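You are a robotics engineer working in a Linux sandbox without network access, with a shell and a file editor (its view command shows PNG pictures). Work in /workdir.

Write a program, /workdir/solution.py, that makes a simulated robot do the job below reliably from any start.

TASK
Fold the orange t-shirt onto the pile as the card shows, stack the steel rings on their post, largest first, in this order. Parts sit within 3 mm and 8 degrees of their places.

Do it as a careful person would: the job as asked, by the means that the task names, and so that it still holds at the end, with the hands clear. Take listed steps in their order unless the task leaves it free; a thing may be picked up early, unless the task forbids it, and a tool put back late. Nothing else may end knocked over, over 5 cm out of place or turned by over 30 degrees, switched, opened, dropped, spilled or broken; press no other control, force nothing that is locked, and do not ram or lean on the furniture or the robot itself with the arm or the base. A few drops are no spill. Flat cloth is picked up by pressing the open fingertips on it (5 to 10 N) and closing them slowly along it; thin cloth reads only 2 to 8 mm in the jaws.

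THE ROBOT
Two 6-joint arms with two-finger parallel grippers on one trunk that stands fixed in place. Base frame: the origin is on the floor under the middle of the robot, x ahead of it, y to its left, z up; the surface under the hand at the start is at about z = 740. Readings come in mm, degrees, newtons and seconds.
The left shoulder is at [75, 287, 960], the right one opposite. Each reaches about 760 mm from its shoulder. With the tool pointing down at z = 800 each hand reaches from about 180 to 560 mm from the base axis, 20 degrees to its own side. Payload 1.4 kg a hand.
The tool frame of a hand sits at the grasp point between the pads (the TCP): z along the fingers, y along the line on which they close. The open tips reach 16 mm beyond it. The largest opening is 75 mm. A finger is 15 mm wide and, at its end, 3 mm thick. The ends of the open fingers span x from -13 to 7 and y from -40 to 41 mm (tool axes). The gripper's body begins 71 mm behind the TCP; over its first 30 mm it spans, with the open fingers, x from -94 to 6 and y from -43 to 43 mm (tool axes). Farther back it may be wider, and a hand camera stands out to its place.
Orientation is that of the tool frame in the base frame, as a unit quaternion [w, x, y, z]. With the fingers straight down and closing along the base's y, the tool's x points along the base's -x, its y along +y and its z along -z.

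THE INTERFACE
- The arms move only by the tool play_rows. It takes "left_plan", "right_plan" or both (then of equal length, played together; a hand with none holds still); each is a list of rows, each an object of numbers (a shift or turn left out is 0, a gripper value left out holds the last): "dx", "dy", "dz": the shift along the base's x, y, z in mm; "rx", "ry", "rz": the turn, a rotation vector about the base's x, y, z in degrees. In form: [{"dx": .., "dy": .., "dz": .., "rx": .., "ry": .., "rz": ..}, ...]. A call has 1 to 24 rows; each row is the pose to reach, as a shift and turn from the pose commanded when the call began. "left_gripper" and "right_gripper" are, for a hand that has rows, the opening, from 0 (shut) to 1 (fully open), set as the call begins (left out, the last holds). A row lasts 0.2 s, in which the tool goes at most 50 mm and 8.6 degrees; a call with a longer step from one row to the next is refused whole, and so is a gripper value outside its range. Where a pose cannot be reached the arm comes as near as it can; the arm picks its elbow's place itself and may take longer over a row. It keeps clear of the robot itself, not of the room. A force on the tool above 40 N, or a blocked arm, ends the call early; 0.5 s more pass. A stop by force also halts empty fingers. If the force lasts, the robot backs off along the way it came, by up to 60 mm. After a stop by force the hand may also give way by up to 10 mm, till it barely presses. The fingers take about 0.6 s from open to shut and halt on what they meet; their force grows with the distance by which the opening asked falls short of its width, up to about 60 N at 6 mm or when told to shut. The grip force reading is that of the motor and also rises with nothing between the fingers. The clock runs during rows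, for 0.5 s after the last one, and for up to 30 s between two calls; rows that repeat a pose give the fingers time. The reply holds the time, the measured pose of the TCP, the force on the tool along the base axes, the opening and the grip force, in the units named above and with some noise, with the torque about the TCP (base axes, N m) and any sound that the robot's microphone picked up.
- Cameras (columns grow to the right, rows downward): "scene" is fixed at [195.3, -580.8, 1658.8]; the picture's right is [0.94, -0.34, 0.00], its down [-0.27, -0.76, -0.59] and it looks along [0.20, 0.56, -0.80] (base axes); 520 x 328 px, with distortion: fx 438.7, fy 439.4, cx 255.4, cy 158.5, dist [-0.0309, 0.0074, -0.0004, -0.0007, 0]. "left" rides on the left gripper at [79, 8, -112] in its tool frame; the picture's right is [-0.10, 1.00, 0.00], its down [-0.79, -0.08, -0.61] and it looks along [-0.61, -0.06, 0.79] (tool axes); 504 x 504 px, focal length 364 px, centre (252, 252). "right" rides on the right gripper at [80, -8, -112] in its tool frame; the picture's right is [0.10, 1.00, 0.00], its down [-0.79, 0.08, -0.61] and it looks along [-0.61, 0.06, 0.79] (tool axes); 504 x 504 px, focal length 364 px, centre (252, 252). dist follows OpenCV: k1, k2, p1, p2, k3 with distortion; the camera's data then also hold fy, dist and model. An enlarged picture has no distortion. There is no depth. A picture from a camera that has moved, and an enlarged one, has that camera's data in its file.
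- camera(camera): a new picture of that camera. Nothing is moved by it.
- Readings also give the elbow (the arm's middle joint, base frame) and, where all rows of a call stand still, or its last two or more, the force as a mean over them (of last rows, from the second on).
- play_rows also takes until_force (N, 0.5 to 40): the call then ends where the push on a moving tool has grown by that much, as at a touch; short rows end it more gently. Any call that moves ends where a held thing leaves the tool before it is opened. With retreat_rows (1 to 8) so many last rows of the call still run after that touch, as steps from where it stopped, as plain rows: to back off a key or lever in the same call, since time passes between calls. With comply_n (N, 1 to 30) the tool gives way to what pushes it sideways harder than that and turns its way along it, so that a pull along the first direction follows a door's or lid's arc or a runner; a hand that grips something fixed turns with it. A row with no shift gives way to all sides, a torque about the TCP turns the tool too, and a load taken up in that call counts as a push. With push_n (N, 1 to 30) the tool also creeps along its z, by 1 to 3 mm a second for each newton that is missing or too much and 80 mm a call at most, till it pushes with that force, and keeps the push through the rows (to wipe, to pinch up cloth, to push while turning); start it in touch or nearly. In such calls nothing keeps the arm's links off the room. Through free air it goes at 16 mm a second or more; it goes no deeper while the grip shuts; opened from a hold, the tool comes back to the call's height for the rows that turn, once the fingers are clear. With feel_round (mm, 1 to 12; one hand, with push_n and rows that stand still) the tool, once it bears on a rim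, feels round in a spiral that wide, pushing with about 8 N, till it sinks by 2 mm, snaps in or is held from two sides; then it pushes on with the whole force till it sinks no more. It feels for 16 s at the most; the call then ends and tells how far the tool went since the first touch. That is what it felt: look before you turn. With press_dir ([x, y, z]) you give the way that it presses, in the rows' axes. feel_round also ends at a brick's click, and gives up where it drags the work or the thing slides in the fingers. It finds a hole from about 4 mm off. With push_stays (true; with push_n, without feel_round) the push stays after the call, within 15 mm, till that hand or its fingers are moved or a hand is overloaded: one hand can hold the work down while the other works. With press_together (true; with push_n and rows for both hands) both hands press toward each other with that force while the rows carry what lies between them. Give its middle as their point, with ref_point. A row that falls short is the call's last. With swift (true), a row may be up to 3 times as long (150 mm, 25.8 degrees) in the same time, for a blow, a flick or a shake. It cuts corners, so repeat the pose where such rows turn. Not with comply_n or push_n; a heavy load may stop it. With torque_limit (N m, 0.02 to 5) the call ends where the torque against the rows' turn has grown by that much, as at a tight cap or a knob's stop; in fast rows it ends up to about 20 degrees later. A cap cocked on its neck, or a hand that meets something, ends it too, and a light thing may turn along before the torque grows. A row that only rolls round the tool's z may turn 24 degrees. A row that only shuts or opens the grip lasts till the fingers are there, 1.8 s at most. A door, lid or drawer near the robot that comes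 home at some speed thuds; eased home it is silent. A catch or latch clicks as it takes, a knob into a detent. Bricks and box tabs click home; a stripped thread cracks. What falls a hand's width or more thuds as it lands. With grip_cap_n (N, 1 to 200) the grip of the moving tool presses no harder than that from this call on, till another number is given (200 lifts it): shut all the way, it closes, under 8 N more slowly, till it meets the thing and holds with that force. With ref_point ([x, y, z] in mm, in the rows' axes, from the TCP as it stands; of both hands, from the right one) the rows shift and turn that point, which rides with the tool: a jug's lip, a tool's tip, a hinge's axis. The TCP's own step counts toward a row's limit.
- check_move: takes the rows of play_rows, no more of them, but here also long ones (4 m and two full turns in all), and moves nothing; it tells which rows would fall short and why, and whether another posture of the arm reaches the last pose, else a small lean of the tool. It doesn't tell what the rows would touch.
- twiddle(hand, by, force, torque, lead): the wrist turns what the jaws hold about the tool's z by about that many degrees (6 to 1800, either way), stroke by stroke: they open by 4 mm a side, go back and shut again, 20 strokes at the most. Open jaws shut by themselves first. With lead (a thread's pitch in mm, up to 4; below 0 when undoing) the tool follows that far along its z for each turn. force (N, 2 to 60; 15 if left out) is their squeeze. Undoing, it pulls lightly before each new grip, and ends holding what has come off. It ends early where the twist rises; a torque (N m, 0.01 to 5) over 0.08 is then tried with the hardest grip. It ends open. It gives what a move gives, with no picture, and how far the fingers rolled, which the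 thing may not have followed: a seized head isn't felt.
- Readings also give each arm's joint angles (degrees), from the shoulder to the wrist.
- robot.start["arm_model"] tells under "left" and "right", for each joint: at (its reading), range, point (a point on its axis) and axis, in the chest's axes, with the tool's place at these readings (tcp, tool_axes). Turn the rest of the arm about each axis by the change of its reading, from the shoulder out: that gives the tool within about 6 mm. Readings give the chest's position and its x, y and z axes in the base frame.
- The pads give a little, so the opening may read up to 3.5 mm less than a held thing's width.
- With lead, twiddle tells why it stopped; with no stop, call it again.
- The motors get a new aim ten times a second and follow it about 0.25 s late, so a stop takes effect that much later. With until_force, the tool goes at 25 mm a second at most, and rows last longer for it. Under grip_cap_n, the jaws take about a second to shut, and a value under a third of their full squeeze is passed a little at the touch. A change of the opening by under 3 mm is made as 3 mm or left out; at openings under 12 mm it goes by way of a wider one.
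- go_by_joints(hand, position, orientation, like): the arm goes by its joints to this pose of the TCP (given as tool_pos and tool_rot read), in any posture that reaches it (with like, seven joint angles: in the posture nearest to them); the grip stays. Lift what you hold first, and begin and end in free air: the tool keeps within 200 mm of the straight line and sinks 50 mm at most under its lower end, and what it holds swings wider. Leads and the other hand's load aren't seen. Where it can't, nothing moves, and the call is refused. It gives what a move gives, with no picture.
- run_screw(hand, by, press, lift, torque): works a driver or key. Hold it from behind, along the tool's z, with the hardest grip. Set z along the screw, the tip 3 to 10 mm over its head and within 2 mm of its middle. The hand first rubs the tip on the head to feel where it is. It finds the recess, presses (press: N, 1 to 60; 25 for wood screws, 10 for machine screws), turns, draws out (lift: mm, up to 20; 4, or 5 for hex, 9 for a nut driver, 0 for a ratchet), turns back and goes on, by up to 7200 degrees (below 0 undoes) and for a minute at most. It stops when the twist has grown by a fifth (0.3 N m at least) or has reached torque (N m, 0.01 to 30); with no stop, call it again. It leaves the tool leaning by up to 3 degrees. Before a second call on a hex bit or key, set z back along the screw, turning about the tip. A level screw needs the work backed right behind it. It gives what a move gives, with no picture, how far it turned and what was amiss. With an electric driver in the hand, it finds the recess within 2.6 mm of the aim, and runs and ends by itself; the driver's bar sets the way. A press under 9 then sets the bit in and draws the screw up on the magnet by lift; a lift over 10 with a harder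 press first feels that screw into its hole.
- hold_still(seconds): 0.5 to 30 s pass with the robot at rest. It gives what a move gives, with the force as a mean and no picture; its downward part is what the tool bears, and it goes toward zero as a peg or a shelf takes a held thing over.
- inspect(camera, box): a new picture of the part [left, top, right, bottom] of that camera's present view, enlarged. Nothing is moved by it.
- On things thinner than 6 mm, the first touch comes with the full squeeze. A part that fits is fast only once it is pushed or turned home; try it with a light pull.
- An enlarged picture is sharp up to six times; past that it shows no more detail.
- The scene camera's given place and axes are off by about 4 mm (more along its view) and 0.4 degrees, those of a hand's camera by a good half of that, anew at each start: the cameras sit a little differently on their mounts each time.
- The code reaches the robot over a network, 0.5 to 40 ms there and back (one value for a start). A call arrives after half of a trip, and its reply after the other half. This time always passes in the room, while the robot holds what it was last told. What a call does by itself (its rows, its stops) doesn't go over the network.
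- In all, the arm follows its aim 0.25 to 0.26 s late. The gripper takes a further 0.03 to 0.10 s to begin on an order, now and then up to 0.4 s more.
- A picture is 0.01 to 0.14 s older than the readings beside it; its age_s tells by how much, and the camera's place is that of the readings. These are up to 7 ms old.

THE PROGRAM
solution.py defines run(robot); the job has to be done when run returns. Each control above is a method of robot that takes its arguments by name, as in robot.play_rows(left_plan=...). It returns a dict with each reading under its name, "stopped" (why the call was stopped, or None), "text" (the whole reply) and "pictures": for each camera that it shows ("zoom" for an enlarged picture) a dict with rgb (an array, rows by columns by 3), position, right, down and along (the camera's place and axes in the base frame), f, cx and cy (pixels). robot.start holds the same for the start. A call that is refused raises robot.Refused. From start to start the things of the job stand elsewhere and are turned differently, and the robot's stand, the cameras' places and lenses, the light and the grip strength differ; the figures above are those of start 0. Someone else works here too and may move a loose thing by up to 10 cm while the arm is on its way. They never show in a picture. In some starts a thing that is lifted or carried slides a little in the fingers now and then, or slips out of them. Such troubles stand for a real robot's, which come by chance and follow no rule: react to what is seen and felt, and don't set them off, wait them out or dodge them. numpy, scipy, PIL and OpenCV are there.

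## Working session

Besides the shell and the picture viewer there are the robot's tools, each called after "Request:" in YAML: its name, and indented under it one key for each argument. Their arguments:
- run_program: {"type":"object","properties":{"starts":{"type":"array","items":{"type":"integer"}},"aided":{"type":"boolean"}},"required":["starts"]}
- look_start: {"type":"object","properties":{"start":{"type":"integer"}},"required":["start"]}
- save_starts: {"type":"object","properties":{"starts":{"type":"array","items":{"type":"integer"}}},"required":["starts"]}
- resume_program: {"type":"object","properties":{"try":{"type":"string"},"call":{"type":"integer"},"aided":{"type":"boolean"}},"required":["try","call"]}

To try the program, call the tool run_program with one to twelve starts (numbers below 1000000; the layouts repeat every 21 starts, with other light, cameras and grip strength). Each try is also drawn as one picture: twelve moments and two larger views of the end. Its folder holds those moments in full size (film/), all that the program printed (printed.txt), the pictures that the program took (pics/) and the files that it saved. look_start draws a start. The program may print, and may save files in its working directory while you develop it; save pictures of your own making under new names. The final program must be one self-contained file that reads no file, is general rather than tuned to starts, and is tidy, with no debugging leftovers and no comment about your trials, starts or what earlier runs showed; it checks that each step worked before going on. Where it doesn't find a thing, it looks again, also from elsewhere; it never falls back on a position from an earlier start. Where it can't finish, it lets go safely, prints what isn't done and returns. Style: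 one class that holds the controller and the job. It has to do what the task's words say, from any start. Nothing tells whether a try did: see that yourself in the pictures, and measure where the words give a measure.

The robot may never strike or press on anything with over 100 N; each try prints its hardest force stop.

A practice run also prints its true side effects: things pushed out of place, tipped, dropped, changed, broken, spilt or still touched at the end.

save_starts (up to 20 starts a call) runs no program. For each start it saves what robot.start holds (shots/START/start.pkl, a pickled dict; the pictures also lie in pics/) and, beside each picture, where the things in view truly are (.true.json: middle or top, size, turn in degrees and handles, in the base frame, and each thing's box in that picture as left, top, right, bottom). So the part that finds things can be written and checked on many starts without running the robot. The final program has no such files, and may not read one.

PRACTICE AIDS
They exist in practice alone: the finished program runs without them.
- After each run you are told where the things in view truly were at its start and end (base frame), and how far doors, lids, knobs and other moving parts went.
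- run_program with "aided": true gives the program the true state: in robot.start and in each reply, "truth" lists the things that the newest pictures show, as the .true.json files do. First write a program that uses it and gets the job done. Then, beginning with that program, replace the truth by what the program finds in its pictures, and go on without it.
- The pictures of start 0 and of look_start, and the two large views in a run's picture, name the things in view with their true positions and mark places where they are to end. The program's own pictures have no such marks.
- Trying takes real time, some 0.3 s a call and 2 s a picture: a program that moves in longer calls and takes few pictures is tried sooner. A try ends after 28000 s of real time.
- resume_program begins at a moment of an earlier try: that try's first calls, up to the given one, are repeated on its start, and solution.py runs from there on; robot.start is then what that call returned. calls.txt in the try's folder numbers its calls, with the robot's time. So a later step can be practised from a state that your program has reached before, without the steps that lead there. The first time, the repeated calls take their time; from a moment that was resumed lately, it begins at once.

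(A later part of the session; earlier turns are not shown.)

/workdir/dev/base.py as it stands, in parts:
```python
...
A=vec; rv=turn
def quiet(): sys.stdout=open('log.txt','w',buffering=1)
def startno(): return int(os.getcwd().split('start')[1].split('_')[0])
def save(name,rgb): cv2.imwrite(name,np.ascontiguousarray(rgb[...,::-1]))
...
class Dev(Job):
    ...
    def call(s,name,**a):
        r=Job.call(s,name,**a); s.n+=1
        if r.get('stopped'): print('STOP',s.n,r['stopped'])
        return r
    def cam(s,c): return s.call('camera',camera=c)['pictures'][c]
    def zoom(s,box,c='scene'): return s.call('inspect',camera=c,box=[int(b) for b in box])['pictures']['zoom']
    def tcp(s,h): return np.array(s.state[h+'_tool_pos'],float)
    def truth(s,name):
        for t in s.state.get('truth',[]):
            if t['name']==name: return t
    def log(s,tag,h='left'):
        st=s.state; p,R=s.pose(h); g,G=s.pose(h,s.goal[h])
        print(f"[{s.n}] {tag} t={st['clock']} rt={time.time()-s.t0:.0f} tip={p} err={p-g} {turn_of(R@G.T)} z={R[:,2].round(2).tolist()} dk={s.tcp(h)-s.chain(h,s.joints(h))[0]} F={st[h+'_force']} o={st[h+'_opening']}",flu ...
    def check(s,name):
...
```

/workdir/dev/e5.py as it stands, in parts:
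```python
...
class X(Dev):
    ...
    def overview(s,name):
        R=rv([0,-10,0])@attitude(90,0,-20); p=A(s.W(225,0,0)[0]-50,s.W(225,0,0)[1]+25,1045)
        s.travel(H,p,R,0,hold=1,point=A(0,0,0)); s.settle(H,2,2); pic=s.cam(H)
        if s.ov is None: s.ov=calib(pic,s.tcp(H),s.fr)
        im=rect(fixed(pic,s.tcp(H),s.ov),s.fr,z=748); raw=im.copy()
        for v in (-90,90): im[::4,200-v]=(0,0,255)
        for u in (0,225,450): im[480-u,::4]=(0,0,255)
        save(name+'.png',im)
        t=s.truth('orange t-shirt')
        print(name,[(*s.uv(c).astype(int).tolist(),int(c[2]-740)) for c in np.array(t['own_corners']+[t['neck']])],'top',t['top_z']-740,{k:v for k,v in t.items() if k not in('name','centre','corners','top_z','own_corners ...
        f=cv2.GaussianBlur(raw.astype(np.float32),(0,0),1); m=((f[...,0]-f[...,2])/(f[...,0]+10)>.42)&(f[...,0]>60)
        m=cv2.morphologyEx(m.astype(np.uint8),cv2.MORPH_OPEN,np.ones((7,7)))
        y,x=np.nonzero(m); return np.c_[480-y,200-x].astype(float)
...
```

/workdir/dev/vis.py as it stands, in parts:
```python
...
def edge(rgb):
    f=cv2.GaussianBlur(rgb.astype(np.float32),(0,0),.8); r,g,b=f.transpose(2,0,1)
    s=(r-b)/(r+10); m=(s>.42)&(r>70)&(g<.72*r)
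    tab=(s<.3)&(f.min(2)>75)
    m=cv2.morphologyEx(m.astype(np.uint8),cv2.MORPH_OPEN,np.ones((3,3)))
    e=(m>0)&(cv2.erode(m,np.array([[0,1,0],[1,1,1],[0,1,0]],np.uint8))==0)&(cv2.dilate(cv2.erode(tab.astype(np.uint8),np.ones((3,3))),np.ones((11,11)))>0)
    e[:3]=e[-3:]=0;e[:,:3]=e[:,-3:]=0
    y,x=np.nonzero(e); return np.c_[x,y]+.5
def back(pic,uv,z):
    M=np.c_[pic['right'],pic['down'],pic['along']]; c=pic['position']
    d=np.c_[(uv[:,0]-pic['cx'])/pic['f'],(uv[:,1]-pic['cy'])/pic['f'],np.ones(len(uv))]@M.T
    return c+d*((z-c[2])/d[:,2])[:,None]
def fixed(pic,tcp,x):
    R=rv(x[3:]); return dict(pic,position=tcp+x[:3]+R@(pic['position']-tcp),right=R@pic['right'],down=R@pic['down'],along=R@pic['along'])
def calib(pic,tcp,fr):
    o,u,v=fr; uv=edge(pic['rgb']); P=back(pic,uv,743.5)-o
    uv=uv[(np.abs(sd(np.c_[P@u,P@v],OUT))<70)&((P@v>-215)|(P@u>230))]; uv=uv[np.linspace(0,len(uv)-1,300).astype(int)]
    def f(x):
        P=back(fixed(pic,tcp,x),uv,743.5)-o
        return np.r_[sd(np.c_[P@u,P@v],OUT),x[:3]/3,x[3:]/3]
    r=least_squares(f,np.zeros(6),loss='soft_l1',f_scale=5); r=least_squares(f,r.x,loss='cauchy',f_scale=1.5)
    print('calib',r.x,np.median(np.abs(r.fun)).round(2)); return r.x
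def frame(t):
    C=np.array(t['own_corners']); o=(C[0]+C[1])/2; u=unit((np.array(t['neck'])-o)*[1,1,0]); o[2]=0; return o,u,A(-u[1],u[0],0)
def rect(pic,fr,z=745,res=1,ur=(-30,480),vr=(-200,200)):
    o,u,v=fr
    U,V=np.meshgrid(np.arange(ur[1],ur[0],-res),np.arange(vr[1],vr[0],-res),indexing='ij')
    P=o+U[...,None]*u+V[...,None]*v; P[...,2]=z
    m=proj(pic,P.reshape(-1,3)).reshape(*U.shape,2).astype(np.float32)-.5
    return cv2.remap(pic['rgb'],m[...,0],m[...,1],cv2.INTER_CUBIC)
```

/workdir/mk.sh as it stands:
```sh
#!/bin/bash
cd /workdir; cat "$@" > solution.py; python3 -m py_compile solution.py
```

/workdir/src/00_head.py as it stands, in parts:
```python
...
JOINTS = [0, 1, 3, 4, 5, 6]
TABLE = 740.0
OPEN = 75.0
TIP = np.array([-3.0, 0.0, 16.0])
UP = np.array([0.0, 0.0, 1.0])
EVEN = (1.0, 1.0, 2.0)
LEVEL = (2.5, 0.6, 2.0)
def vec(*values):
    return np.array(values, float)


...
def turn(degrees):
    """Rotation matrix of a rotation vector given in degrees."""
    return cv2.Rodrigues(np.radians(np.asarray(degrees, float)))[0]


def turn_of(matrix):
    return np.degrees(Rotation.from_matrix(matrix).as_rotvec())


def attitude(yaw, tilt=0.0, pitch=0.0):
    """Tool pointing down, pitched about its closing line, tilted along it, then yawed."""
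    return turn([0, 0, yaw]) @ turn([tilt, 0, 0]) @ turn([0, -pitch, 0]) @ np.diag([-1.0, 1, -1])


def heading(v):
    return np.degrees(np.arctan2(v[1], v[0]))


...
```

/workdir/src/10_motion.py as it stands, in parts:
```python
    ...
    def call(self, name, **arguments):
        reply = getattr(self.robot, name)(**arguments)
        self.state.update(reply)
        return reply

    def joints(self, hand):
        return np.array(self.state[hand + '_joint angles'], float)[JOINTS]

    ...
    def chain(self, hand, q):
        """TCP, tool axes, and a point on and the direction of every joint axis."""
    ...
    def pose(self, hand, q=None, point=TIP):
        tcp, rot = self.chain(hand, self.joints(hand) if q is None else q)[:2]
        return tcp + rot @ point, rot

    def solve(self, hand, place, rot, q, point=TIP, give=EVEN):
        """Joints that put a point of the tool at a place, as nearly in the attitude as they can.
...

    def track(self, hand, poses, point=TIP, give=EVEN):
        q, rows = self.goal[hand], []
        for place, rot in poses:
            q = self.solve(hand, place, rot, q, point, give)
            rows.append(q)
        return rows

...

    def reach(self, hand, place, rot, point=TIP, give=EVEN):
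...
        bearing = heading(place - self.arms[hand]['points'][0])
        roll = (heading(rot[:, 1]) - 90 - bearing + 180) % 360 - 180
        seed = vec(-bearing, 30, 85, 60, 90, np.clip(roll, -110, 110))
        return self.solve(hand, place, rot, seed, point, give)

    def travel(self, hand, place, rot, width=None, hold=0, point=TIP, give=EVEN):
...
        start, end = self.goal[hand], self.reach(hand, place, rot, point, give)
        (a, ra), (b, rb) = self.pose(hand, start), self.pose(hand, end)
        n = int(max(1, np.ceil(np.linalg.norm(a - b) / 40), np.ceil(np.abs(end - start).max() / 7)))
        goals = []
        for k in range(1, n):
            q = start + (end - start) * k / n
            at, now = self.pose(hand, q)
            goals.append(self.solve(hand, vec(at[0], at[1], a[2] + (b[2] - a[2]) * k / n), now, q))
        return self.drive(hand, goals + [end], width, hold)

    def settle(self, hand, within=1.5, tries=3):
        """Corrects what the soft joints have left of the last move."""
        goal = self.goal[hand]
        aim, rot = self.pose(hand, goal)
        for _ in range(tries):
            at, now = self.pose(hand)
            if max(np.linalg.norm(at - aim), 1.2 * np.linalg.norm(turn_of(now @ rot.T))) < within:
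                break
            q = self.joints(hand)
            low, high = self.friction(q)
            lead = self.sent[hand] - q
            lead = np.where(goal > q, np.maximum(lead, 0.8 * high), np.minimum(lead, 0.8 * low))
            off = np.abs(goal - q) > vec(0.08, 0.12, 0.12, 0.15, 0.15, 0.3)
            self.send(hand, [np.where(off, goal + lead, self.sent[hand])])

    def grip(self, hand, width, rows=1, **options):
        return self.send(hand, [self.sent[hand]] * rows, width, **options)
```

```bash
cd /workdir && head -1 runs/009_start9/log.txt | cut -c1-900; python3 - <<'EOF'
import re,collections
L=open('/workdir/runs/009_start9/log.txt').read().split('\n')[1:]
seen=collections.OrderedDict(); out=collections.OrderedDict()
for l in L:
    if not l: continue
    if l[0]=='L': w=l.split(' ',7); key=' '.join(w[:5])+' y'+w[6]; t=w[7]; x=w[5]
    else: m=re.match(r'(B \[.*?\] \S+ \S+) (\d+) (.*)',l); key,x,t=m.groups()
    k=re.sub(r'-?[\d.]+','#',t)[:140]; i=seen.setdefault(k,(len(seen),t))[0]
    out.setdefault(key,[]).append(f"{x}:{i}"+('('+','.join(re.findall(r'(\d+) mm',t)[:2])+')' if 'mm' in t else ''))
for k,(i,t) in seen.items(): print(i,t)
for k,v in out.items(): print(k,*v)
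EOF
```

```text
{'stopped': None, 'text': "left hand would fall short: row 2 (row 2: the arm would meet the robot's body; short by 37.0 mm and 0.0 degrees; no clear posture reaches the last pose from here; it does with the tool turned by [0.0, 15.0, 0.0] degrees about the base axes)", 'left hand would fall short': "row 2 (row 2: the arm would meet the robot's body; short by 37.0 mm and 0.0 degrees; no clear posture reaches the last pose from here; it does with the tool turned by [0.0, 15.0, 0.0] degrees about the base axes)"}
0 left hand would fall short: row 2 (row 2: the arm would meet the robot's body; short by 92.0 mm and 0.0 degrees; no clear posture reaches the last pose from here; it does with the tool turned by [0.0, 30.0, 0.0] degrees about the 
1 every row is in reach
2 left hand would fall short: row 1, 2 (row 1: the arm would meet the robot's body; short by 59.0 mm and 1.0 degrees; no clear posture reaches the last pose from here; it does with the tool turned by [-21.0, 21.0, 0.0] degrees about
3 left hand would fall short: row 1, 2 (row 1: the arm would meet the robot's body; short by 21.0 mm and 0.0 degrees; another posture of the arm reaches the last pose)
4 left hand would fall short: row 2 (row 2: the arm would meet the robot's body; short by 94.0 mm and 0.0 degrees; another posture of the arm reaches the last pose)
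5 left hand would fall short: row 1 (row 1: the arm would meet the other arm; short by 16.0 mm and 14.0 degrees; another posture of the arm reaches the last pose) | right hand would fall short: row 1 (row 1: the arm would meet the other arm; short by 65.0 mm and 16.0 degrees; another posture of the arm reaches the last pose)
6 left hand would fall short: row 1, 2 (row 1: the arm would meet the other arm; short by 7.0 mm and 5.0 degrees; another posture of the arm reaches the last pose) | right hand would fall short: row 1, 2 (row 1: the arm would meet the other arm; short by 35.0 mm and 8.0 degrees; another posture of the arm reaches the last pose)
7 right hand would fall short: row 1 (row 1: the arm would meet the other arm; short by 13.0 mm and 2.0 degrees; another posture of the arm reaches the last pose)
8 left hand would fall short: row 1, 2 (row 1: the arm would meet the other arm; short by 5.0 mm and 2.0 degrees; no clear posture reaches the last pose from here; it does with the tool turned by [-10.0, 10.0, -4.0] degrees about the base axes) | right hand would fall short: row 2 (row 2: the arm would meet the other arm; short by
9 right hand would fall short: row 1, 2 (row 1: joint 4 at its end (1 is at the shoulder); short by 228.0 mm and 72.0 degrees; another posture of the arm reaches the last pose)
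10 right hand would fall short: row 1, 2 (row 1: the arm can't take that pose from this posture; short by 24.0 mm and 5.0 degrees; another posture of the arm reaches the last pose)
11 right hand would fall short: row 1 (row 1: the arm can't take that pose from this posture; short by 13.0 mm and 3.0 degrees; another posture of the arm reaches the last pose)
12 right hand would fall short: row 2 (row 2: the arm would meet the robot's body; short by 53.0 mm and 0.0 degrees; no clear posture reaches the last pose from here; it does with the tool turned by [-15.0, 0.0, 0.0] degrees about the base axes)
13 right hand would fall short: row 2 (row 2: the arm would meet the robot's body; short by 84.0 mm and 0.0 degrees; another posture of the arm reaches the last pose)
L 741 -90 0 0 y300 170:0(0) 190:0(0) 210:1 230:1 250:1
L 741 -90 0 0 y200 170:0(0) 190:0(0) 210:1 230:1 250:1
L 741 -90 -15 0 y300 170:0(0) 190:1 210:1 230:1 250:1
L 741 -90 -15 0 y200 170:0(0) 190:1 210:1 230:1 250:1
L 741 -90 -30 0 y300 170:1 190:1 210:1 230:1 250:1
L 741 -90 -30 0 y200 170:1 190:1 210:1 230:1 250:1
L 741 -90 0 22 y300 170:0(0) 190:0(0) 210:1 230:1 250:1
L 741 -90 0 22 y200 170:0(0) 190:0(0) 210:1 230:1 250:1
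L 741 -90 -20 22 y300 170:0(0) 190:1 210:1 230:1 250:1
L 741 -90 -20 22 y200 170:0(0) 190:1 210:1 230:1 250:1
L 741 0 0 0 y300 170:2(0) 190:2(0) 210:3(0) 230:4(0) 250:1
L 741 0 0 0 y200 170:2(0) 190:0(0) 210:1 230:1 250:1
L 741 0 0 -20 y300 170:3(0) 190:1 210:1 230:1 250:1
L 741 0 0 -20 y200 170:3(0) 190:1 210:1 230:1 250:1
L 795 -90 0 0 y300 170:0(0) 190:1 210:1 230:1 250:1
L 795 -90 0 0 y200 170:0(0) 190:1 210:1 230:1 250:1
L 795 -90 -15 0 y300 170:1 190:1 210:1 230:1 250:1
L 795 -90 -15 0 y200 170:1 190:1 210:1 230:1 250:1
L 795 -90 -30 0 y300 170:1 190:1 210:1 230:1 250:1
L 795 -90 -30 0 y200 170:1 190:1 210:1 230:1 250:1
L 795 -90 0 22 y300 170:0(0) 190:1 210:1 230:1 250:1
L 795 -90 0 22 y200 170:0(0) 190:1 210:1 230:1 250:1
L 795 -90 -20 22 y300 170:1 190:1 210:1 230:1 250:1
L 795 -90 -20 22 y200 170:1 190:1 210:1 230:1 250:1
L 795 0 0 0 y300 170:2(0) 190:2(0) 210:0(0) 230:4(0) 250:1
L 795 0 0 0 y200 170:0(0) 190:1 210:1 230:1 250:1
L 795 0 0 -20 y300 170:0(0) 190:1 210:1 230:1 250:1
L 795 0 0 -20 y200 170:0(0) 190:1 210:1 230:1 250:1
B [260. 150. 741.] 90 0 60:1 72:5(0,0) 85:1
B [260. 150. 741.] 90 10 60:6(0,0) 72:5(0,0) 85:1
B [260. 150. 741.] 90 20 60:1 72:1 85:1
B [260. 150. 741.] 90 30 60:1 72:1 85:1
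B [260. 150. 741.] 0 0 60:5(0,0) 72:1 85:1
B [260. 150. 741.] 45 0 60:5(0,0) 72:5(0,0) 85:7(0)
B [260. 150. 741.] 45 15 60:8(0) 72:0(0) 85:0(0)
B [440. 150. 750.] 90 0 60:9(0) 72:9(0) 85:9(0)
B [440. 150. 750.] 90 10 60:10(0) 72:5(0,0) 85:11(0)
B [440. 150. 750.] 90 20 60:1 72:1 85:1
B [440. 150. 750.] 90 30 60:1 72:1 85:1
B [440. 150. 750.] 0 0 60:10(0) 72:9(0) 85:9(0)
B [440. 150. 750.] 45 0 60:6(0,0) 72:5(0,0) 85:9(0)
B [440. 150. 750.] 45 15 60:11(0) 72:1 85:1
B [ 200. -150.  795.] 90 0 60:5(0,0) 72:5(0,0) 85:5(0,0)
B [ 200. -150.  795.] 90 10 60:5(0,0) 72:5(0,0) 85:1
B [ 200. -150.  795.] 90 20 60:1 72:1 85:1
B [ 200. -150.  795.] 90 30 60:1 72:1 85:1
B [ 200. -150.  795.] 0 0 60:6(0,0) 72:1 85:12(0)
B [ 200. -150.  795.] 45 0 60:5(0,0) 72:6(0,0) 85:5(0)
B [ 200. -150.  795.] 45 15 60:5(0,0) 72:5(0,0) 85:13(0)
```

```bash
cd /workdir && python3 - <<'EOF'
s=open('src/10_motion.py').read()
i=s.index("    def track(self"); 
s=s[:i]+'''    def reach(self, hand, place, rot, point=TIP, give=EVEN):
        """Joints for a pose, sought from the arm's plain posture."""
        bearing = heading(place - self.arms[hand]['points'][0])
        roll = (heading(rot[:, 1]) - 90 - bearing + 180) % 360 - 180
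        seed = vec(-bearing, 30, 85, 60, 90, np.clip(roll, -110, 110))
        return self.solve(hand, place, rot, seed, point, give)

    def aim(self, hand, point=TIP):
        return self.pose(hand, self.goal[hand], point)

    @staticmethod
    def friction(q):
        """How far each joint's command must lead for it to move down, and up."""
        lift = max(q[1], -10)
        return (-vec(0.3, 0.65 + 0.03 * lift, 1.2, 1.1, 1.0, 1.2),
                vec(0.3, 1.05 + 0.011 * lift, 1.0, 1.2, 1.0, 1.2))

    def shift(self, hand, start, end):
        """The row that takes the tool from one set of joints to another."""
        (a, ra), (b, rb) = self.chain(hand, start)[:2], self.chain(hand, end)[:2]
        return np.r_[b - a, turn_of(rb @ ra.T)]

    def send(self, rows, width=None, **options):
        """Plays joint commands, a list for each hand. False if the call was stopped."""
        fine, last = {hand: [] for hand in rows}, dict(self.sent)
        for step in zip(*rows.values()):
            moves = [self.shift(hand, last[hand], q) for hand, q in zip(rows, step)]
            n = int(np.ceil(max(max(np.linalg.norm(m[:3]) / 45, np.linalg.norm(m[3:]) / 8, 1)
                                for m in moves)))
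            for hand, q in zip(rows, step):
                fine[hand] += [last[hand] + (q - last[hand]) * k / n for k in range(1, n + 1)]
                last[hand] = q
        if width is not None:
            options.update({hand + '_gripper': float(np.clip(width / OPEN, 0, 1)) for hand in rows})
        while any(fine.values()):
            for hand in rows:
                part, fine[hand] = fine[hand][:24], fine[hand][24:]
                options[hand + '_plan'] = [
                    dict(zip(ROW, map(float, self.shift(hand, self.sent[hand], q)))) for q in part]
                self.sent[hand] = part[-1]
            reply = self.call('play_rows', **options)
            if reply['stopped']:
                for hand in rows:
                    self.sent[hand] = self.goal[hand] = self.joints(hand)
                return False
        return True

    def resync(self, hand):
        """In free air, a command further from the joints than friction explains was cut short."""
        q = self.joints(hand)
        low, high = self.friction(q)
        lead = self.sent[hand] - q
        if ((lead < low - 1.2) | (lead > high + 1.2)).any():
            self.sent[hand] = q + np.clip(lead, 0.5 * low, 0.5 * high)

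    def drive(self, goals, width=None, hold=0, **options):
        """Moves through joint goals, leading each joint by its friction."""
        rows = {}
        for hand, way in goals.items():
            q = self.joints(hand)
            lead, rows[hand] = self.sent[hand] - q, []
            low, high = (self.arms[hand]['range'] + [0.3, -0.3]).T
            for goal in way:
                lead = np.clip(lead + 8 * (goal - q), *self.friction(goal))
                rows[hand].append(np.clip(goal + lead, low, high))
                q = goal
            rows[hand] += rows[hand][-1:] * hold
            self.goal[hand] = way[-1]
        return self.send(rows, width, **options)

    def follow(self, paths, width=None, hold=0, point=TIP, give=EVEN, **options):
        """Takes a point of each tool through its list of poses, one to a row."""
        goals = {}
        for hand, poses in paths.items():
            q, goals[hand] = self.goal[hand], []
            for place, rot in poses:
                q = self.solve(hand, place, rot, q, point, give)
                goals[hand].append(q)
        return self.drive(goals, width, hold, **options)

    def move(self, targets, width=None, pace=45, point=TIP, **options):
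        """Straight to a pose for each hand; an attitude of None keeps the present one."""
        ends = {}
        for hand, (place, rot) in targets.items():
            start, now = self.aim(hand, point)
            ends[hand] = start, now, place - start, turn_of((now if rot is None else rot) @ now.T)
        n = int(np.ceil(max(max(np.linalg.norm(way) / pace, np.linalg.norm(swing) / 7.5, 1)
                            for _, _, way, swing in ends.values())))
        paths = {hand: [(start + way * k / n, turn(swing * k / n) @ now) for k in range(1, n + 1)]
                 for hand, (start, now, way, swing) in ends.items()}
        return self.follow(paths, width, point=point, **options)

    def move_by(self, hands, way, width=None, **options):
        return self.move({hand: (self.aim(hand)[0] + way, None) for hand in hands}, width, **options)

    def travel(self, targets, width=None, hold=0, point=TIP, give=EVEN):
        """Goes through free air by the joints, never sinking below the lower end of the way."""
        ends = {hand: (self.goal[hand], self.reach(hand, place, rot, point, give))
                for hand, (place, rot) in targets.items()}
        n = int(np.ceil(max(max(np.linalg.norm(self.shift(hand, a, b)[:3]) / 40,
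                                np.abs(b - a).max() / 7, 1) for hand, (a, b) in ends.items())))
        goals = {hand: [] for hand in ends}
        for hand, (start, end) in ends.items():
            low, high = self.pose(hand, start)[0][2], self.pose(hand, end)[0][2]
            for k in range(1, n):
                q = start + (end - start) * k / n
                at, now = self.pose(hand, q)
                at[2] = low + (high - low) * k / n
                goals[hand].append(self.solve(hand, at, now, q))
            goals[hand].append(end)
        done = self.drive(goals, width, hold)
        for hand in targets:
            self.resync(hand)
        return done

    def settle(self, hands, within=1.5, tries=3):
        """Corrects what the soft joints have left of the last move."""
        for _ in range(tries):
            rows = {}
            for hand in hands:
                q, goal = self.joints(hand), self.goal[hand]
                miss = self.shift(hand, q, goal)
                if max(np.linalg.norm(miss[:3]), 1.2 * np.linalg.norm(miss[3:])) < within:
                    continue
                low, high = self.friction(q)
                lead = self.sent[hand] - q
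                lead = np.where(goal > q, np.maximum(lead, 0.8 * high), np.minimum(lead, 0.8 * low))
                off = np.abs(goal - q) > vec(0.08, 0.12, 0.12, 0.15, 0.15, 0.3)
                rows[hand] = [np.where(off, goal + lead, self.sent[hand])]
            if not rows:
                break
            self.send(rows)

    def grip(self, hands, width, rows=1, **options):
        return self.send({hand: [self.sent[hand]] * rows for hand in hands}, width, **options)

'''
open('src/10_motion.py','w').write(s)
s=open('src/00_head.py').read()
s=s.replace("TABLE = 740.0","ROW = ('dx', 'dy', 'dz', 'rx', 'ry', 'rz')\nTABLE = 740.0")
open('src/00_head.py','w').write(s)
s=open('dev/base.py').read()
s=s.replace("        if r.get('stopped'): print('STOP',s.n,r['stopped'])\n","""        if r.get('stopped'): print('STOP',s.n,r['stopped'])
        ex={k:v for k,v in r.items() if not k.startswith(('left_','right_','chest')) and k not in('clock','stopped','text','pictures','truth','arm_model')}
        if ex: print('NOTE',s.n,str(ex)[:300])
""").replace(" dk={s.tcp(h)-s.chain(h,s.joints(h))[0]}","")
open('dev/base.py','w').write(s)
EOF
cat > dev/x.py <<'EOF'
H='left'; L=('left',); RR=('right',); Z3=np.zeros(3)
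class X(Dev):
    def W(s,u,v,z): o,U,V=s.fr; return o+u*U+v*V+A(0,0,z)
    def uv(s,p): o,U,V=s.fr; return A((p-o)@U,(p-o)@V)
    def shirt(s): return s.truth('orange t-shirt')
    def overview(s,name):
        if s.ov is None: s.fr0=s.fr; s.ovp=A(s.W(225,0,0)[0]-50,s.W(225,0,0)[1]+25,1045)
        R=rv([0,-10,0])@attitude(90,0,-20)
        s.travel({H:(s.ovp,R)},0,hold=1,point=Z3); s.settle(L,2,2); pic=s.cam(H)
        if s.ov is None: s.ov=calib(pic,s.tcp(H),s.fr)
        im=rect(fixed(pic,s.tcp(H),s.ov),s.fr,z=748); raw=im.copy()
        for v in (-90,90): im[::4,200-v]=(0,0,255)
        for u in (0,225,450): im[480-u,::4]=(0,0,255)
        t=s.shirt(); cv2.putText(im,f"top {t['top_z']-740:.0f}",(5,500),0,.9,(0,0,255),2)
        save(name+'.png',im)
        print(name,[(*s.uv(c).astype(int).tolist(),int(c[2]-740)) for c in np.array(t['own_corners']+[t['neck']])],'top',t['top_z']-740)
        f=cv2.GaussianBlur(raw.astype(np.float32),(0,0),1); m=((f[...,0]-f[...,2])/(f[...,0]+10)>.42)&(f[...,0]>60)
        m=cv2.morphologyEx(m.astype(np.uint8),cv2.MORPH_OPEN,np.ones((7,7)))
        y,x=np.nonzero(m); return np.c_[480-y,200-x].astype(float)
    def reframe(s):
        t=s.shirt(); Q=np.array([t['own_corners'][1],t['own_corners'][2],t['neck']])[:,:2]; P=A((0,166.5),(346,252),(434,0))
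        p,q=(P-P.mean(0))@[1,1j],(Q-Q.mean(0))@[1,1j]; r=(q*p.conj()).sum(); r/=abs(r); o=Q.mean(0)@[1,1j]-r*(P.mean(0)@[1,1j])
        s.fr=A(o.real,o.imag,0),A(r.real,r.imag,0),A(-r.imag,r.real,0)
    def peek(s,name,c='right'):
        pic=s.cam(c); save(name+'.png',pic['rgb'])
    def edge_off(s,h,mid,n,half=45,z=743):
        pic=s.cam(h); P=back(pic,edge(pic['rgb']),z)-mid; d=P@n; a=P@A(-n[1],n[0],0)
        k=(np.abs(d)<22)&(np.abs(a)<half); r=float(np.median(d[k])) if k.sum()>20 else 0.
        print('edge',k.sum(),round(r,1)); return r
    def flap(s,sg,f=.5,w=40,rim=4,hk=.5,du=0,bulge=0,e=91,t1=35,zr=13,sweep=0,sz=13,st=None,ro=25,tag=''):
        U,V=s.fr[1:]; yaw=heading(U); az0=29
        def att(k): return rv(U*sg*t1*k)@attitude(yaw+sg*az0*(1-2*k))
        n=sg*V*.875-U*.484; c=A(249,205)+f*A(94,52); u,g=c-(w+rim)*A(-.484,.875)
        tip=s.W(u,sg*g,741)+n*w/2; R=att(0)
        s.travel({H:(tip+70*UP,R)},w,give=LEVEL); s.move({H:(tip+25*UP,R)},pace=20,hold=1,give=LEVEL); s.settle(L,2,1)
        d=s.edge_off(H,s.W(296,sg*231,0),n); tip=tip+d*n
        s.move({H:(tip-9*UP,R)},pace=8,hold=1,give=LEVEL); s.log('press')
        s.follow({H:[(tip-9*UP-n*w/2*k/3,R) for k in (1,2,3,3)]},0,give=LEVEL); s.log('shut')
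        u1,g1=u+du,2*e-g+3; r=(g-g1)/2; N=max(10,int(r/7)); pa=[]
        for k in range(1,N+1):
            a=np.pi*k/N; q=(1-np.cos(a))/2
            pa.append((s.W(u+(u1-u)*q-bulge*np.sin(a)**2,sg*(g+(g1-g)*q),742+(zr-2)*q+hk*r*np.sin(a))+d*n*(1-q),att(k/N)))
        s.follow({H:pa}); s.log('laid')
        s.grip(L,ro); p=s.aim(H)[0]; m=-(sg*V*.875+U*.484)
        if sweep:
            R=att(1) if st is None else rv(U*sg*(st-t1))@att(1); p[2]=740+sz
            s.move({H:(p+m*15,R)},pace=12); s.move({H:(p+m*sweep,R)},pace=14)
        else: s.move_by(L,m*25+6*UP,pace=15)
        s.move_by(L,m*15+55*UP,pace=25)
EOF
cat > dev/e7.py <<'EOF'
REL=[dict(w=26,rim=2),dict(w=26,rim=2,zr=45),dict(w=32,rim=2,t1=60),dict(w=32,rim=2,t1=0,ro=14,sweep=70,sz=14),
     dict(w=32,rim=2,t1=35,ro=14,sweep=70,sz=14,st=0),dict(w=32,rim=2,t1=60,zr=45)]
PATH=[dict(bulge=40,hk=.5),dict(bulge=40,hk=.25),dict(bulge=80,hk=.4),dict(du=-15,hk=.4)]
def run(robot):
    quiet(); b=X(robot); b.fr=frame(b.shirt()); b.ov=None; k=startno()//21%12
    va=dict(REL[k%6],**PATH[k//3]); va['f']=(.5,.35)[k%2]; print(va)
    b.travel({'right':(A(250,-480,1000),attitude(0))},0)
    b.overview('o0'); b.flap(-1,**va); b.overview('o1'); b.reframe(); b.flap(1,**va); b.overview('o2')
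EOF
cat > /tmp/patch.py <<'EOF'
def ov(s,name):
    R=S.rv([0,-10,0])@S.attitude(90,0,-20); p=S.A(s.W(225,0,0)[0]-50,s.W(225,0,0)[1]+25,1045)
    s.travel({'left':(p,R)},0,hold=1,point=S.A(0,0,0)); s.log(name)
    u0={'o3':220,'o4':110}.get(name,0); u1={'o4':340}.get(name,450)
    return np.mgrid[u0:u1:2,-90:90:2].reshape(2,-1).T.astype(float)
S.X.overview=ov
S.X.edge_off=lambda *a,**k:0.
EOF
./mk.sh src/00_head.py src/10_motion.py dev/base.py dev/vis.py dev/x.py dev/e7.py; for k in 9 72 93 114; do python3 fake.py $k /tmp/patch.py; grep -E "laid|NOTE" /tmp/f_start$k/log.txt | cut -c1-130 | tail -2; done
```

```text
[8] laid t=19.2 rt=0 tip=[488.3 264.3 747.7] err=[-1.8 -1.4 -5.3] [-1.2  2.   1.4] z=[-0.01, -0.59, -0.81] F=[-0.7, 0.6, 0.3] o=75
[18] laid t=36.6 rt=1 tip=[486.3 226.  746.8] err=[-3.9  3.  -6.2] [ 1.6  2.1 -1.6] z=[-0.01, 0.6, -0.8] F=[-0.7, 0.6, 0.3] o=75.1
[8] laid t=19.4 rt=1 tip=[478.8 250.9 741.6] err=[ -0.1  -1.7 -11.4] [-1.   0.5  1.5] z=[-0.01, -0.02, -1.0] F=[-0.7, 0.6, 0.3] o=
[19] laid t=36.9 rt=1 tip=[484.9 230.3 744.4] err=[ 5.9 -5.8 -8.6] [-1.1 -0.5 -1.5] z=[0.01, -0.02, -1.0] F=[-0.7, 0.6, 0.3] o=75.
[8] laid t=19.0 rt=1 tip=[490.3 258.9 747.9] err=[-2.7 -1.5 -5.1] [-1.3  2.3  1.4] z=[-0.02, -0.59, -0.81] F=[-0.7, 0.6, 0.3] o=75
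[19] laid t=38.1 rt=1 tip=[489.1 231.1 746.7] err=[-4.   2.9 -6.3] [ 1.6  2.1 -1.5] z=[-0.01, 0.6, -0.8] F=[-0.7, 0.6, 0.3] o=75.1
[8] laid t=19.4 rt=0 tip=[476.9 252.9 779.5] err=[-2.   0.3 -5.5] [-1.4  0.5  0.1] z=[-0.0, -0.88, -0.48] F=[-0.7, 0.6, 0.3] o=75.
[18] laid t=36.4 rt=1 tip=[477.2 237.6 780.2] err=[-1.8  1.5 -4.8] [ 1.7  2.1 -1.7] z=[0.13, 0.83, -0.54] F=[-0.7, 0.6, 0.3] o=75.
```

Request:
run_program:
  starts: [9,21,43,66,88,110,132,154,176,200,222,245]
  aided: true

```text
start 9: the program ran to its end; ended at 51 s after 32 calls; force stops 0; side effects: none; picture: runs/010_start9/film.png
truly, at the start (base frame, mm): orange t-shirt middle [412.0, 244.0, 742.0], its own corners (two of the hem, then the upper outer ends) [[181.0, 78.0, 742.0], [180.0, 411.0, 742.0], [527.0, 497.0, 743.0], [527.0, -8.0, 743.0]], the middle of its top edge [615.0, 244.0, 742.0], 100% lying open; large ballast ring middle [488.0, -303.0, 746.0], turned 11.0 degrees; medium ballast ring middle [598.0, -114.0, 746.0], turned 55.0 degrees; small ballast ring middle [600.0, -321.0, 746.0], turned -139.0 degrees; tiny ballast ring middle [522.0, -193.0, 746.0], turned 9.0 degrees; probe box middle [230.0, -410.0, 755.0], turned -87.0 degrees; gauge block box middle [320.0, -410.0, 754.0], turned -94.0 degrees; brown carton left bottom flap middle [250.0, -610.0, 748.0], turned to 0.0 degrees (shut 90.0, open 0.0); brown carton left wall middle [335.0, -610.0, 748.0], turned to 2.0 degrees (shut 90.0, open 0.0); brown carton front bottom flap middle [246.0, -645.0, 742.0], turned to 0.0 degrees (shut 90.0, open 0.0); load cell box middle [410.0, -410.0, 760.0], turned -85.0 degrees; brown carton middle [335.0, -645.0, 742.0], turned -90.0 degrees; brown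 carton left top flap middle [420.0, -610.0, 748.0], turned to 0.0 degrees (shut 90.0, open 0.0); brown carton front top flap middle [424.0, -645.0, 742.0], turned to 0.0 degrees (shut 90.0, open 0.0); folded orange t-shirt middle [289.0, -177.0, 771.0], turned -85.0 degrees; folded orange t-shirt middle [301.0, -169.0, 750.0], turned -88.0 degrees
truly, at the end (base frame, mm): orange t-shirt middle [403.0, 239.0, 749.0], its own corners (two of the hem, then the upper outer ends) [[186.0, 180.0, 747.0], [185.0, 328.0, 747.0], [512.0, 234.0, 777.0], [537.0, 263.0, 752.0]], the middle of its top edge [599.0, 215.0, 742.0], 49% lying open; large ballast ring middle [488.0, -303.0, 746.0], turned 11.0 degrees; medium ballast ring middle [598.0, -114.0, 746.0], turned 55.0 degrees; small ballast ring middle [600.0, -321.0, 746.0], turned -139.0 degrees; tiny ballast ring middle [522.0, -193.0, 746.0], turned 9.0 degrees; probe box middle [230.0, -410.0, 755.0], turned -87.0 degrees; gauge block box middle [320.0, -410.0, 754.0], turned -94.0 degrees; brown carton left bottom flap middle [250.0, -610.0, 748.0], turned to 0.0 degrees (shut 90.0, open 0.0); load cell box middle [410.0, -410.0, 760.0], turned -85.0 degrees; brown carton left wall middle [335.0, -610.0, 748.0], turned to 2.0 degrees (shut 90.0, open 0.0); brown carton front bottom flap middle [246.0, -645.0, 742.0], turned to 0.0 degrees (shut 90.0, open 0.0); brown carton middle [335.0, -645.0, 742.0], turned -90.0 degrees; brown carton left top flap middle [420.0, -610.0, 748.0], turned to 0.0 degrees (shut 90.0, open 0.0); brown carton front top flap middle [424.0, -645.0, 742.0], turned to 0.0 degrees (shut 90.0, open 0.0); address label middle [560.0, -430.0, 815.0], turned -90.0 degrees; folded orange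 t-shirt middle [289.0, -177.0, 771.0], turned -85.0 degrees
truly, parts that move: brown carton left bottom flap turns from 90 (shut) to 0 (open) degrees: 0 at the start, 0 to 0 on the way, 0 at the end; brown carton left wall turns from 90 (shut) to 0 (open) degrees: 2 at the start, 2 to 2 on the way, 2 at the end; brown carton front bottom flap turns from 90 (shut) to 0 (open) degrees: 0 at the start, 0 to 0 on the way, 0 at the end; brown carton left top flap turns from 90 (shut) to 0 (open) degrees: 0 at the start, 0 to 0 on the way, 0 at the end; brown carton front top flap turns from 90 (shut) to 0 (open) degrees: 0 at the start, 0 to 0 on the way, 0 at the end

start 21: the program ran to its end; ended at 50 s after 31 calls; force stops 0; side effects: none; picture: runs/010_start21/film.png
truly, at the start (base frame, mm): orange t-shirt middle [415.0, 296.0, 742.0], its own corners (two of the hem, then the upper outer ends) [[185.0, 127.0, 742.0], [182.0, 460.0, 742.0], [527.0, 550.0, 743.0], [533.0, 45.0, 743.0]], the middle of its top edge [618.0, 298.0, 742.0], 100% lying open; large ballast ring middle [538.0, -168.0, 746.0], turned -92.0 degrees; medium ballast ring middle [569.0, -41.0, 746.0], turned -77.0 degrees; small ballast ring middle [487.0, -257.0, 746.0], turned 135.0 degrees; tiny ballast ring middle [605.0, -239.0, 746.0], turned 64.0 degrees; brown carton left bottom flap middle [250.0, -560.0, 748.0], turned to 0.0 degrees (shut 90.0, open 0.0); probe box middle [230.0, -360.0, 755.0], turned -87.0 degrees; brown carton left wall middle [335.0, -560.0, 748.0], turned to 2.0 degrees (shut 90.0, open 0.0); brown carton front bottom flap middle [246.0, -595.0, 742.0], turned to 0.0 degrees (shut 90.0, open 0.0); gauge block box middle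 [320.0, -360.0, 754.0], turned -94.0 degrees; brown carton middle [335.0, -595.0, 742.0], turned -90.0 degrees; brown carton left top flap middle [420.0, -560.0, 748.0], turned to 0.0 degrees (shut 90.0, open 0.0); load cell box middle [410.0, -360.0, 760.0], turned -85.0 degrees; brown carton front top flap middle [424.0, -595.0, 742.0], turned to 0.0 degrees (shut 90.0, open 0.0); brown carton back bottom flap middle [246.0, -745.0, 751.0], turned to 0.0 degrees (shut 90.0, open 0.0); brown carton back wall middle [335.0, -745.0, 751.0], turned to 178.0 degrees (shut 90.0, open 0.0)
truly, at the end (base frame, mm): orange t-shirt middle [411.0, 303.0, 751.0], its own corners (two of the hem, then the upper outer ends) [[199.0, 247.0, 746.0], [188.0, 371.0, 747.0], [533.0, 286.0, 787.0], [538.0, 316.0, 766.0]], the middle of its top edge [610.0, 305.0, 742.0], 46% lying open; large ballast ring middle [538.0, -168.0, 746.0], turned -92.0 degrees; medium ballast ring middle [569.0, -41.0, 746.0], turned -77.0 degrees; small ballast ring middle [487.0, -257.0, 746.0], turned 135.0 degrees; tiny ballast ring middle [605.0, -239.0, 746.0], turned 64.0 degrees; brown carton left bottom flap middle [250.0, -560.0, 748.0], turned to 0.0 degrees (shut 90.0, open 0.0); probe box middle [230.0, -360.0, 755.0], turned -87.0 degrees; brown carton left wall middle [335.0, -560.0, 748.0], turned to 2.0 degrees (shut 90.0, open 0.0); brown carton front bottom flap middle [246.0, -595.0, 742.0], turned to 0.0 degrees (shut 90.0, open 0.0); gauge block box middle [320.0, -360.0, 754.0], turned -94.0 degrees; brown carton middle [335.0, -595.0, 742.0], turned -90.0 degrees; load cell box middle [410.0, -360.0, 760.0], turned -85.0 degrees; brown carton left top flap middle [420.0, -560.0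, 748.0], turned to 0.0 degrees (shut 90.0, open 0.0); brown carton front top flap middle [424.0, -595.0, 742.0], turned to 0.0 degrees (shut 90.0, open 0.0); brown carton back bottom flap middle [246.0, -745.0, 751.0], turned to 0.0 degrees (shut 90.0, open 0.0); brown carton back wall middle [335.0, -745.0, 751.0], turned to 178.0 degrees (shut 90.0, open 0.0)
truly, parts that move: brown carton left bottom flap turns from 90 (shut) to 0 (open) degrees: 0 at the start, 0 to 0 on the way, 0 at the end; brown carton left wall turns from 90 (shut) to 0 (open) degrees: 2 at the start, 2 to 2 on the way, 2 at the end; brown carton front bottom flap turns from 90 (shut) to 0 (open) degrees: 0 at the start, 0 to 0 on the way, 0 at the end; brown carton left top flap turns from 90 (shut) to 0 (open) degrees: 0 at the start, 0 to 0 on the way, 0 at the end; brown carton front top flap turns from 90 (shut) to 0 (open) degrees: 0 at the start, 0 to 0 on the way, 0 at the end; brown carton back bottom flap turns from 90 (shut) to 0 (open) degrees: 0 at the start, 0 to 0 on the way, 0 at the end; brown carton back wall turns from 90 (shut) to 0 (open) degrees: 178 at the start, 178 to 178 on the way, 178 at the end

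start 43: the program ran to its end; ended at 50 s after 31 calls; force stops 0; side effects: none; picture: runs/010_start43/film.png
truly, at the start (base frame, mm): orange t-shirt middle [411.0, 298.0, 742.0], its own corners (two of the hem, then the upper outer ends) [[196.0, 110.0, 742.0], [165.0, 442.0, 742.0], [502.0, 560.0, 743.0], [549.0, 57.0, 743.0]], the middle of its top edge [613.0, 317.0, 742.0], 100% lying open; large ballast ring middle [480.0, -180.0, 746.0], turned -90.0 degrees; medium ballast ring middle [606.0, -108.0, 746.0], turned -51.0 degrees; small ballast ring middle [597.0, -242.0, 746.0], turned 15.0 degrees; tiny ballast ring middle [479.0, 4.0, 746.0], turned 140.0 degrees; probe box middle [230.0, -360.0, 755.0], turned -87.0 degrees; brown carton left bottom flap middle [250.0, -560.0, 748.0], turned to 0.0 degrees (shut 90.0, open 0.0); gauge block box middle [320.0, -360.0, 754.0], turned -94.0 degrees; brown carton left wall middle [335.0, -560.0, 748.0], turned to 2.0 degrees (shut 90.0, open 0.0); brown carton front bottom flap middle [246.0, -595.0, 742.0], turned to 0.0 degrees (shut 90.0, open 0.0); brown carton middle [335.0, -595.0, 742.0], turned -90.0 degrees; load cell box middle [410.0, -360.0, 760.0], turned -85.0 degrees; brown carton left top flap middle [420.0, -560.0, 748.0], turned to 0.0 degrees (shut 90.0, open 0.0); folded orange t-shirt middle [292.0, -92.0, 771.0], turned -91.0 degrees; brown carton front top flap middle [424.0, -595.0, 742.0], turned to 0.0 degrees (shut 90.0, open 0.0); folded orange t-shirt middle [302.0, -90.0, 750.0], turned -94.0 degrees
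truly, at the end (base frame, mm): orange t-shirt middle [407.0, 309.0, 748.0], its own corners (two of the hem, then the upper outer ends) [[206.0, 221.0, 746.0], [171.0, 352.0, 747.0], [522.0, 266.0, 763.0], [534.0, 373.0, 748.0]], the middle of its top edge [605.0, 330.0, 742.0], 50% lying open; large ballast ring middle [480.0, -180.0, 746.0], turned -90.0 degrees; medium ballast ring middle [606.0, -108.0, 746.0], turned -51.0 degrees; small ballast ring middle [597.0, -242.0, 746.0], turned 15.0 degrees; tiny ballast ring middle [479.0, 4.0, 746.0], turned 140.0 degrees; brown carton left bottom flap middle [250.0, -560.0, 748.0], turned to 0.0 degrees (shut 90.0, open 0.0); probe box middle [230.0, -360.0, 755.0], turned -87.0 degrees; gauge block box middle [320.0, -360.0, 754.0], turned -94.0 degrees; brown carton left wall middle [335.0, -560.0, 748.0], turned to 2.0 degrees (shut 90.0, open 0.0); brown carton front bottom flap middle [246.0, -595.0, 742.0], turned to 0.0 degrees (shut 90.0, open 0.0); brown carton middle [335.0, -595.0, 742.0], turned -90.0 degrees; load cell box middle [410.0, -360.0, 760.0], turned -85.0 degrees; brown carton left top flap middle [420.0, -560.0, 748.0], turned to 0.0 degrees (shut 90.0, open 0.0); brown carton front top flap middle [424.0, -595.0, 742.0], turned to 0.0 degrees (shut 90.0, open 0.0); brown carton back bottom flap middle [246.0, -745.0, 751.0], turned to 0.0 degrees (shut 90.0, open 0.0); address label middle [560.0, -380.0, 815.0], turned -90.0 degrees
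truly, parts that move: brown carton left bottom flap turns from 90 (shut) to 0 (open) degrees: 0 at the start, 0 to 0 on the way, 0 at the end; brown carton left wall turns from 90 (shut) to 0 (open) degrees: 2 at the start, 2 to 2 on the way, 2 at the end; brown carton front bottom flap turns from 90 (shut) to 0 (open) degrees: 0 at the start, 0 to 0 on the way, 0 at the end; brown carton left top flap turns from 90 (shut) to 0 (open) degrees: 0 at the start, 0 to 0 on the way, 0 at the end; brown carton front top flap turns from 90 (shut) to 0 (open) degrees: 0 at the start, 0 to 0 on the way, 0 at the end; brown carton back bottom flap turns from 90 (shut) to 0 (open) degrees: 0 at the start, 0 to 0 on the way, 0 at the end

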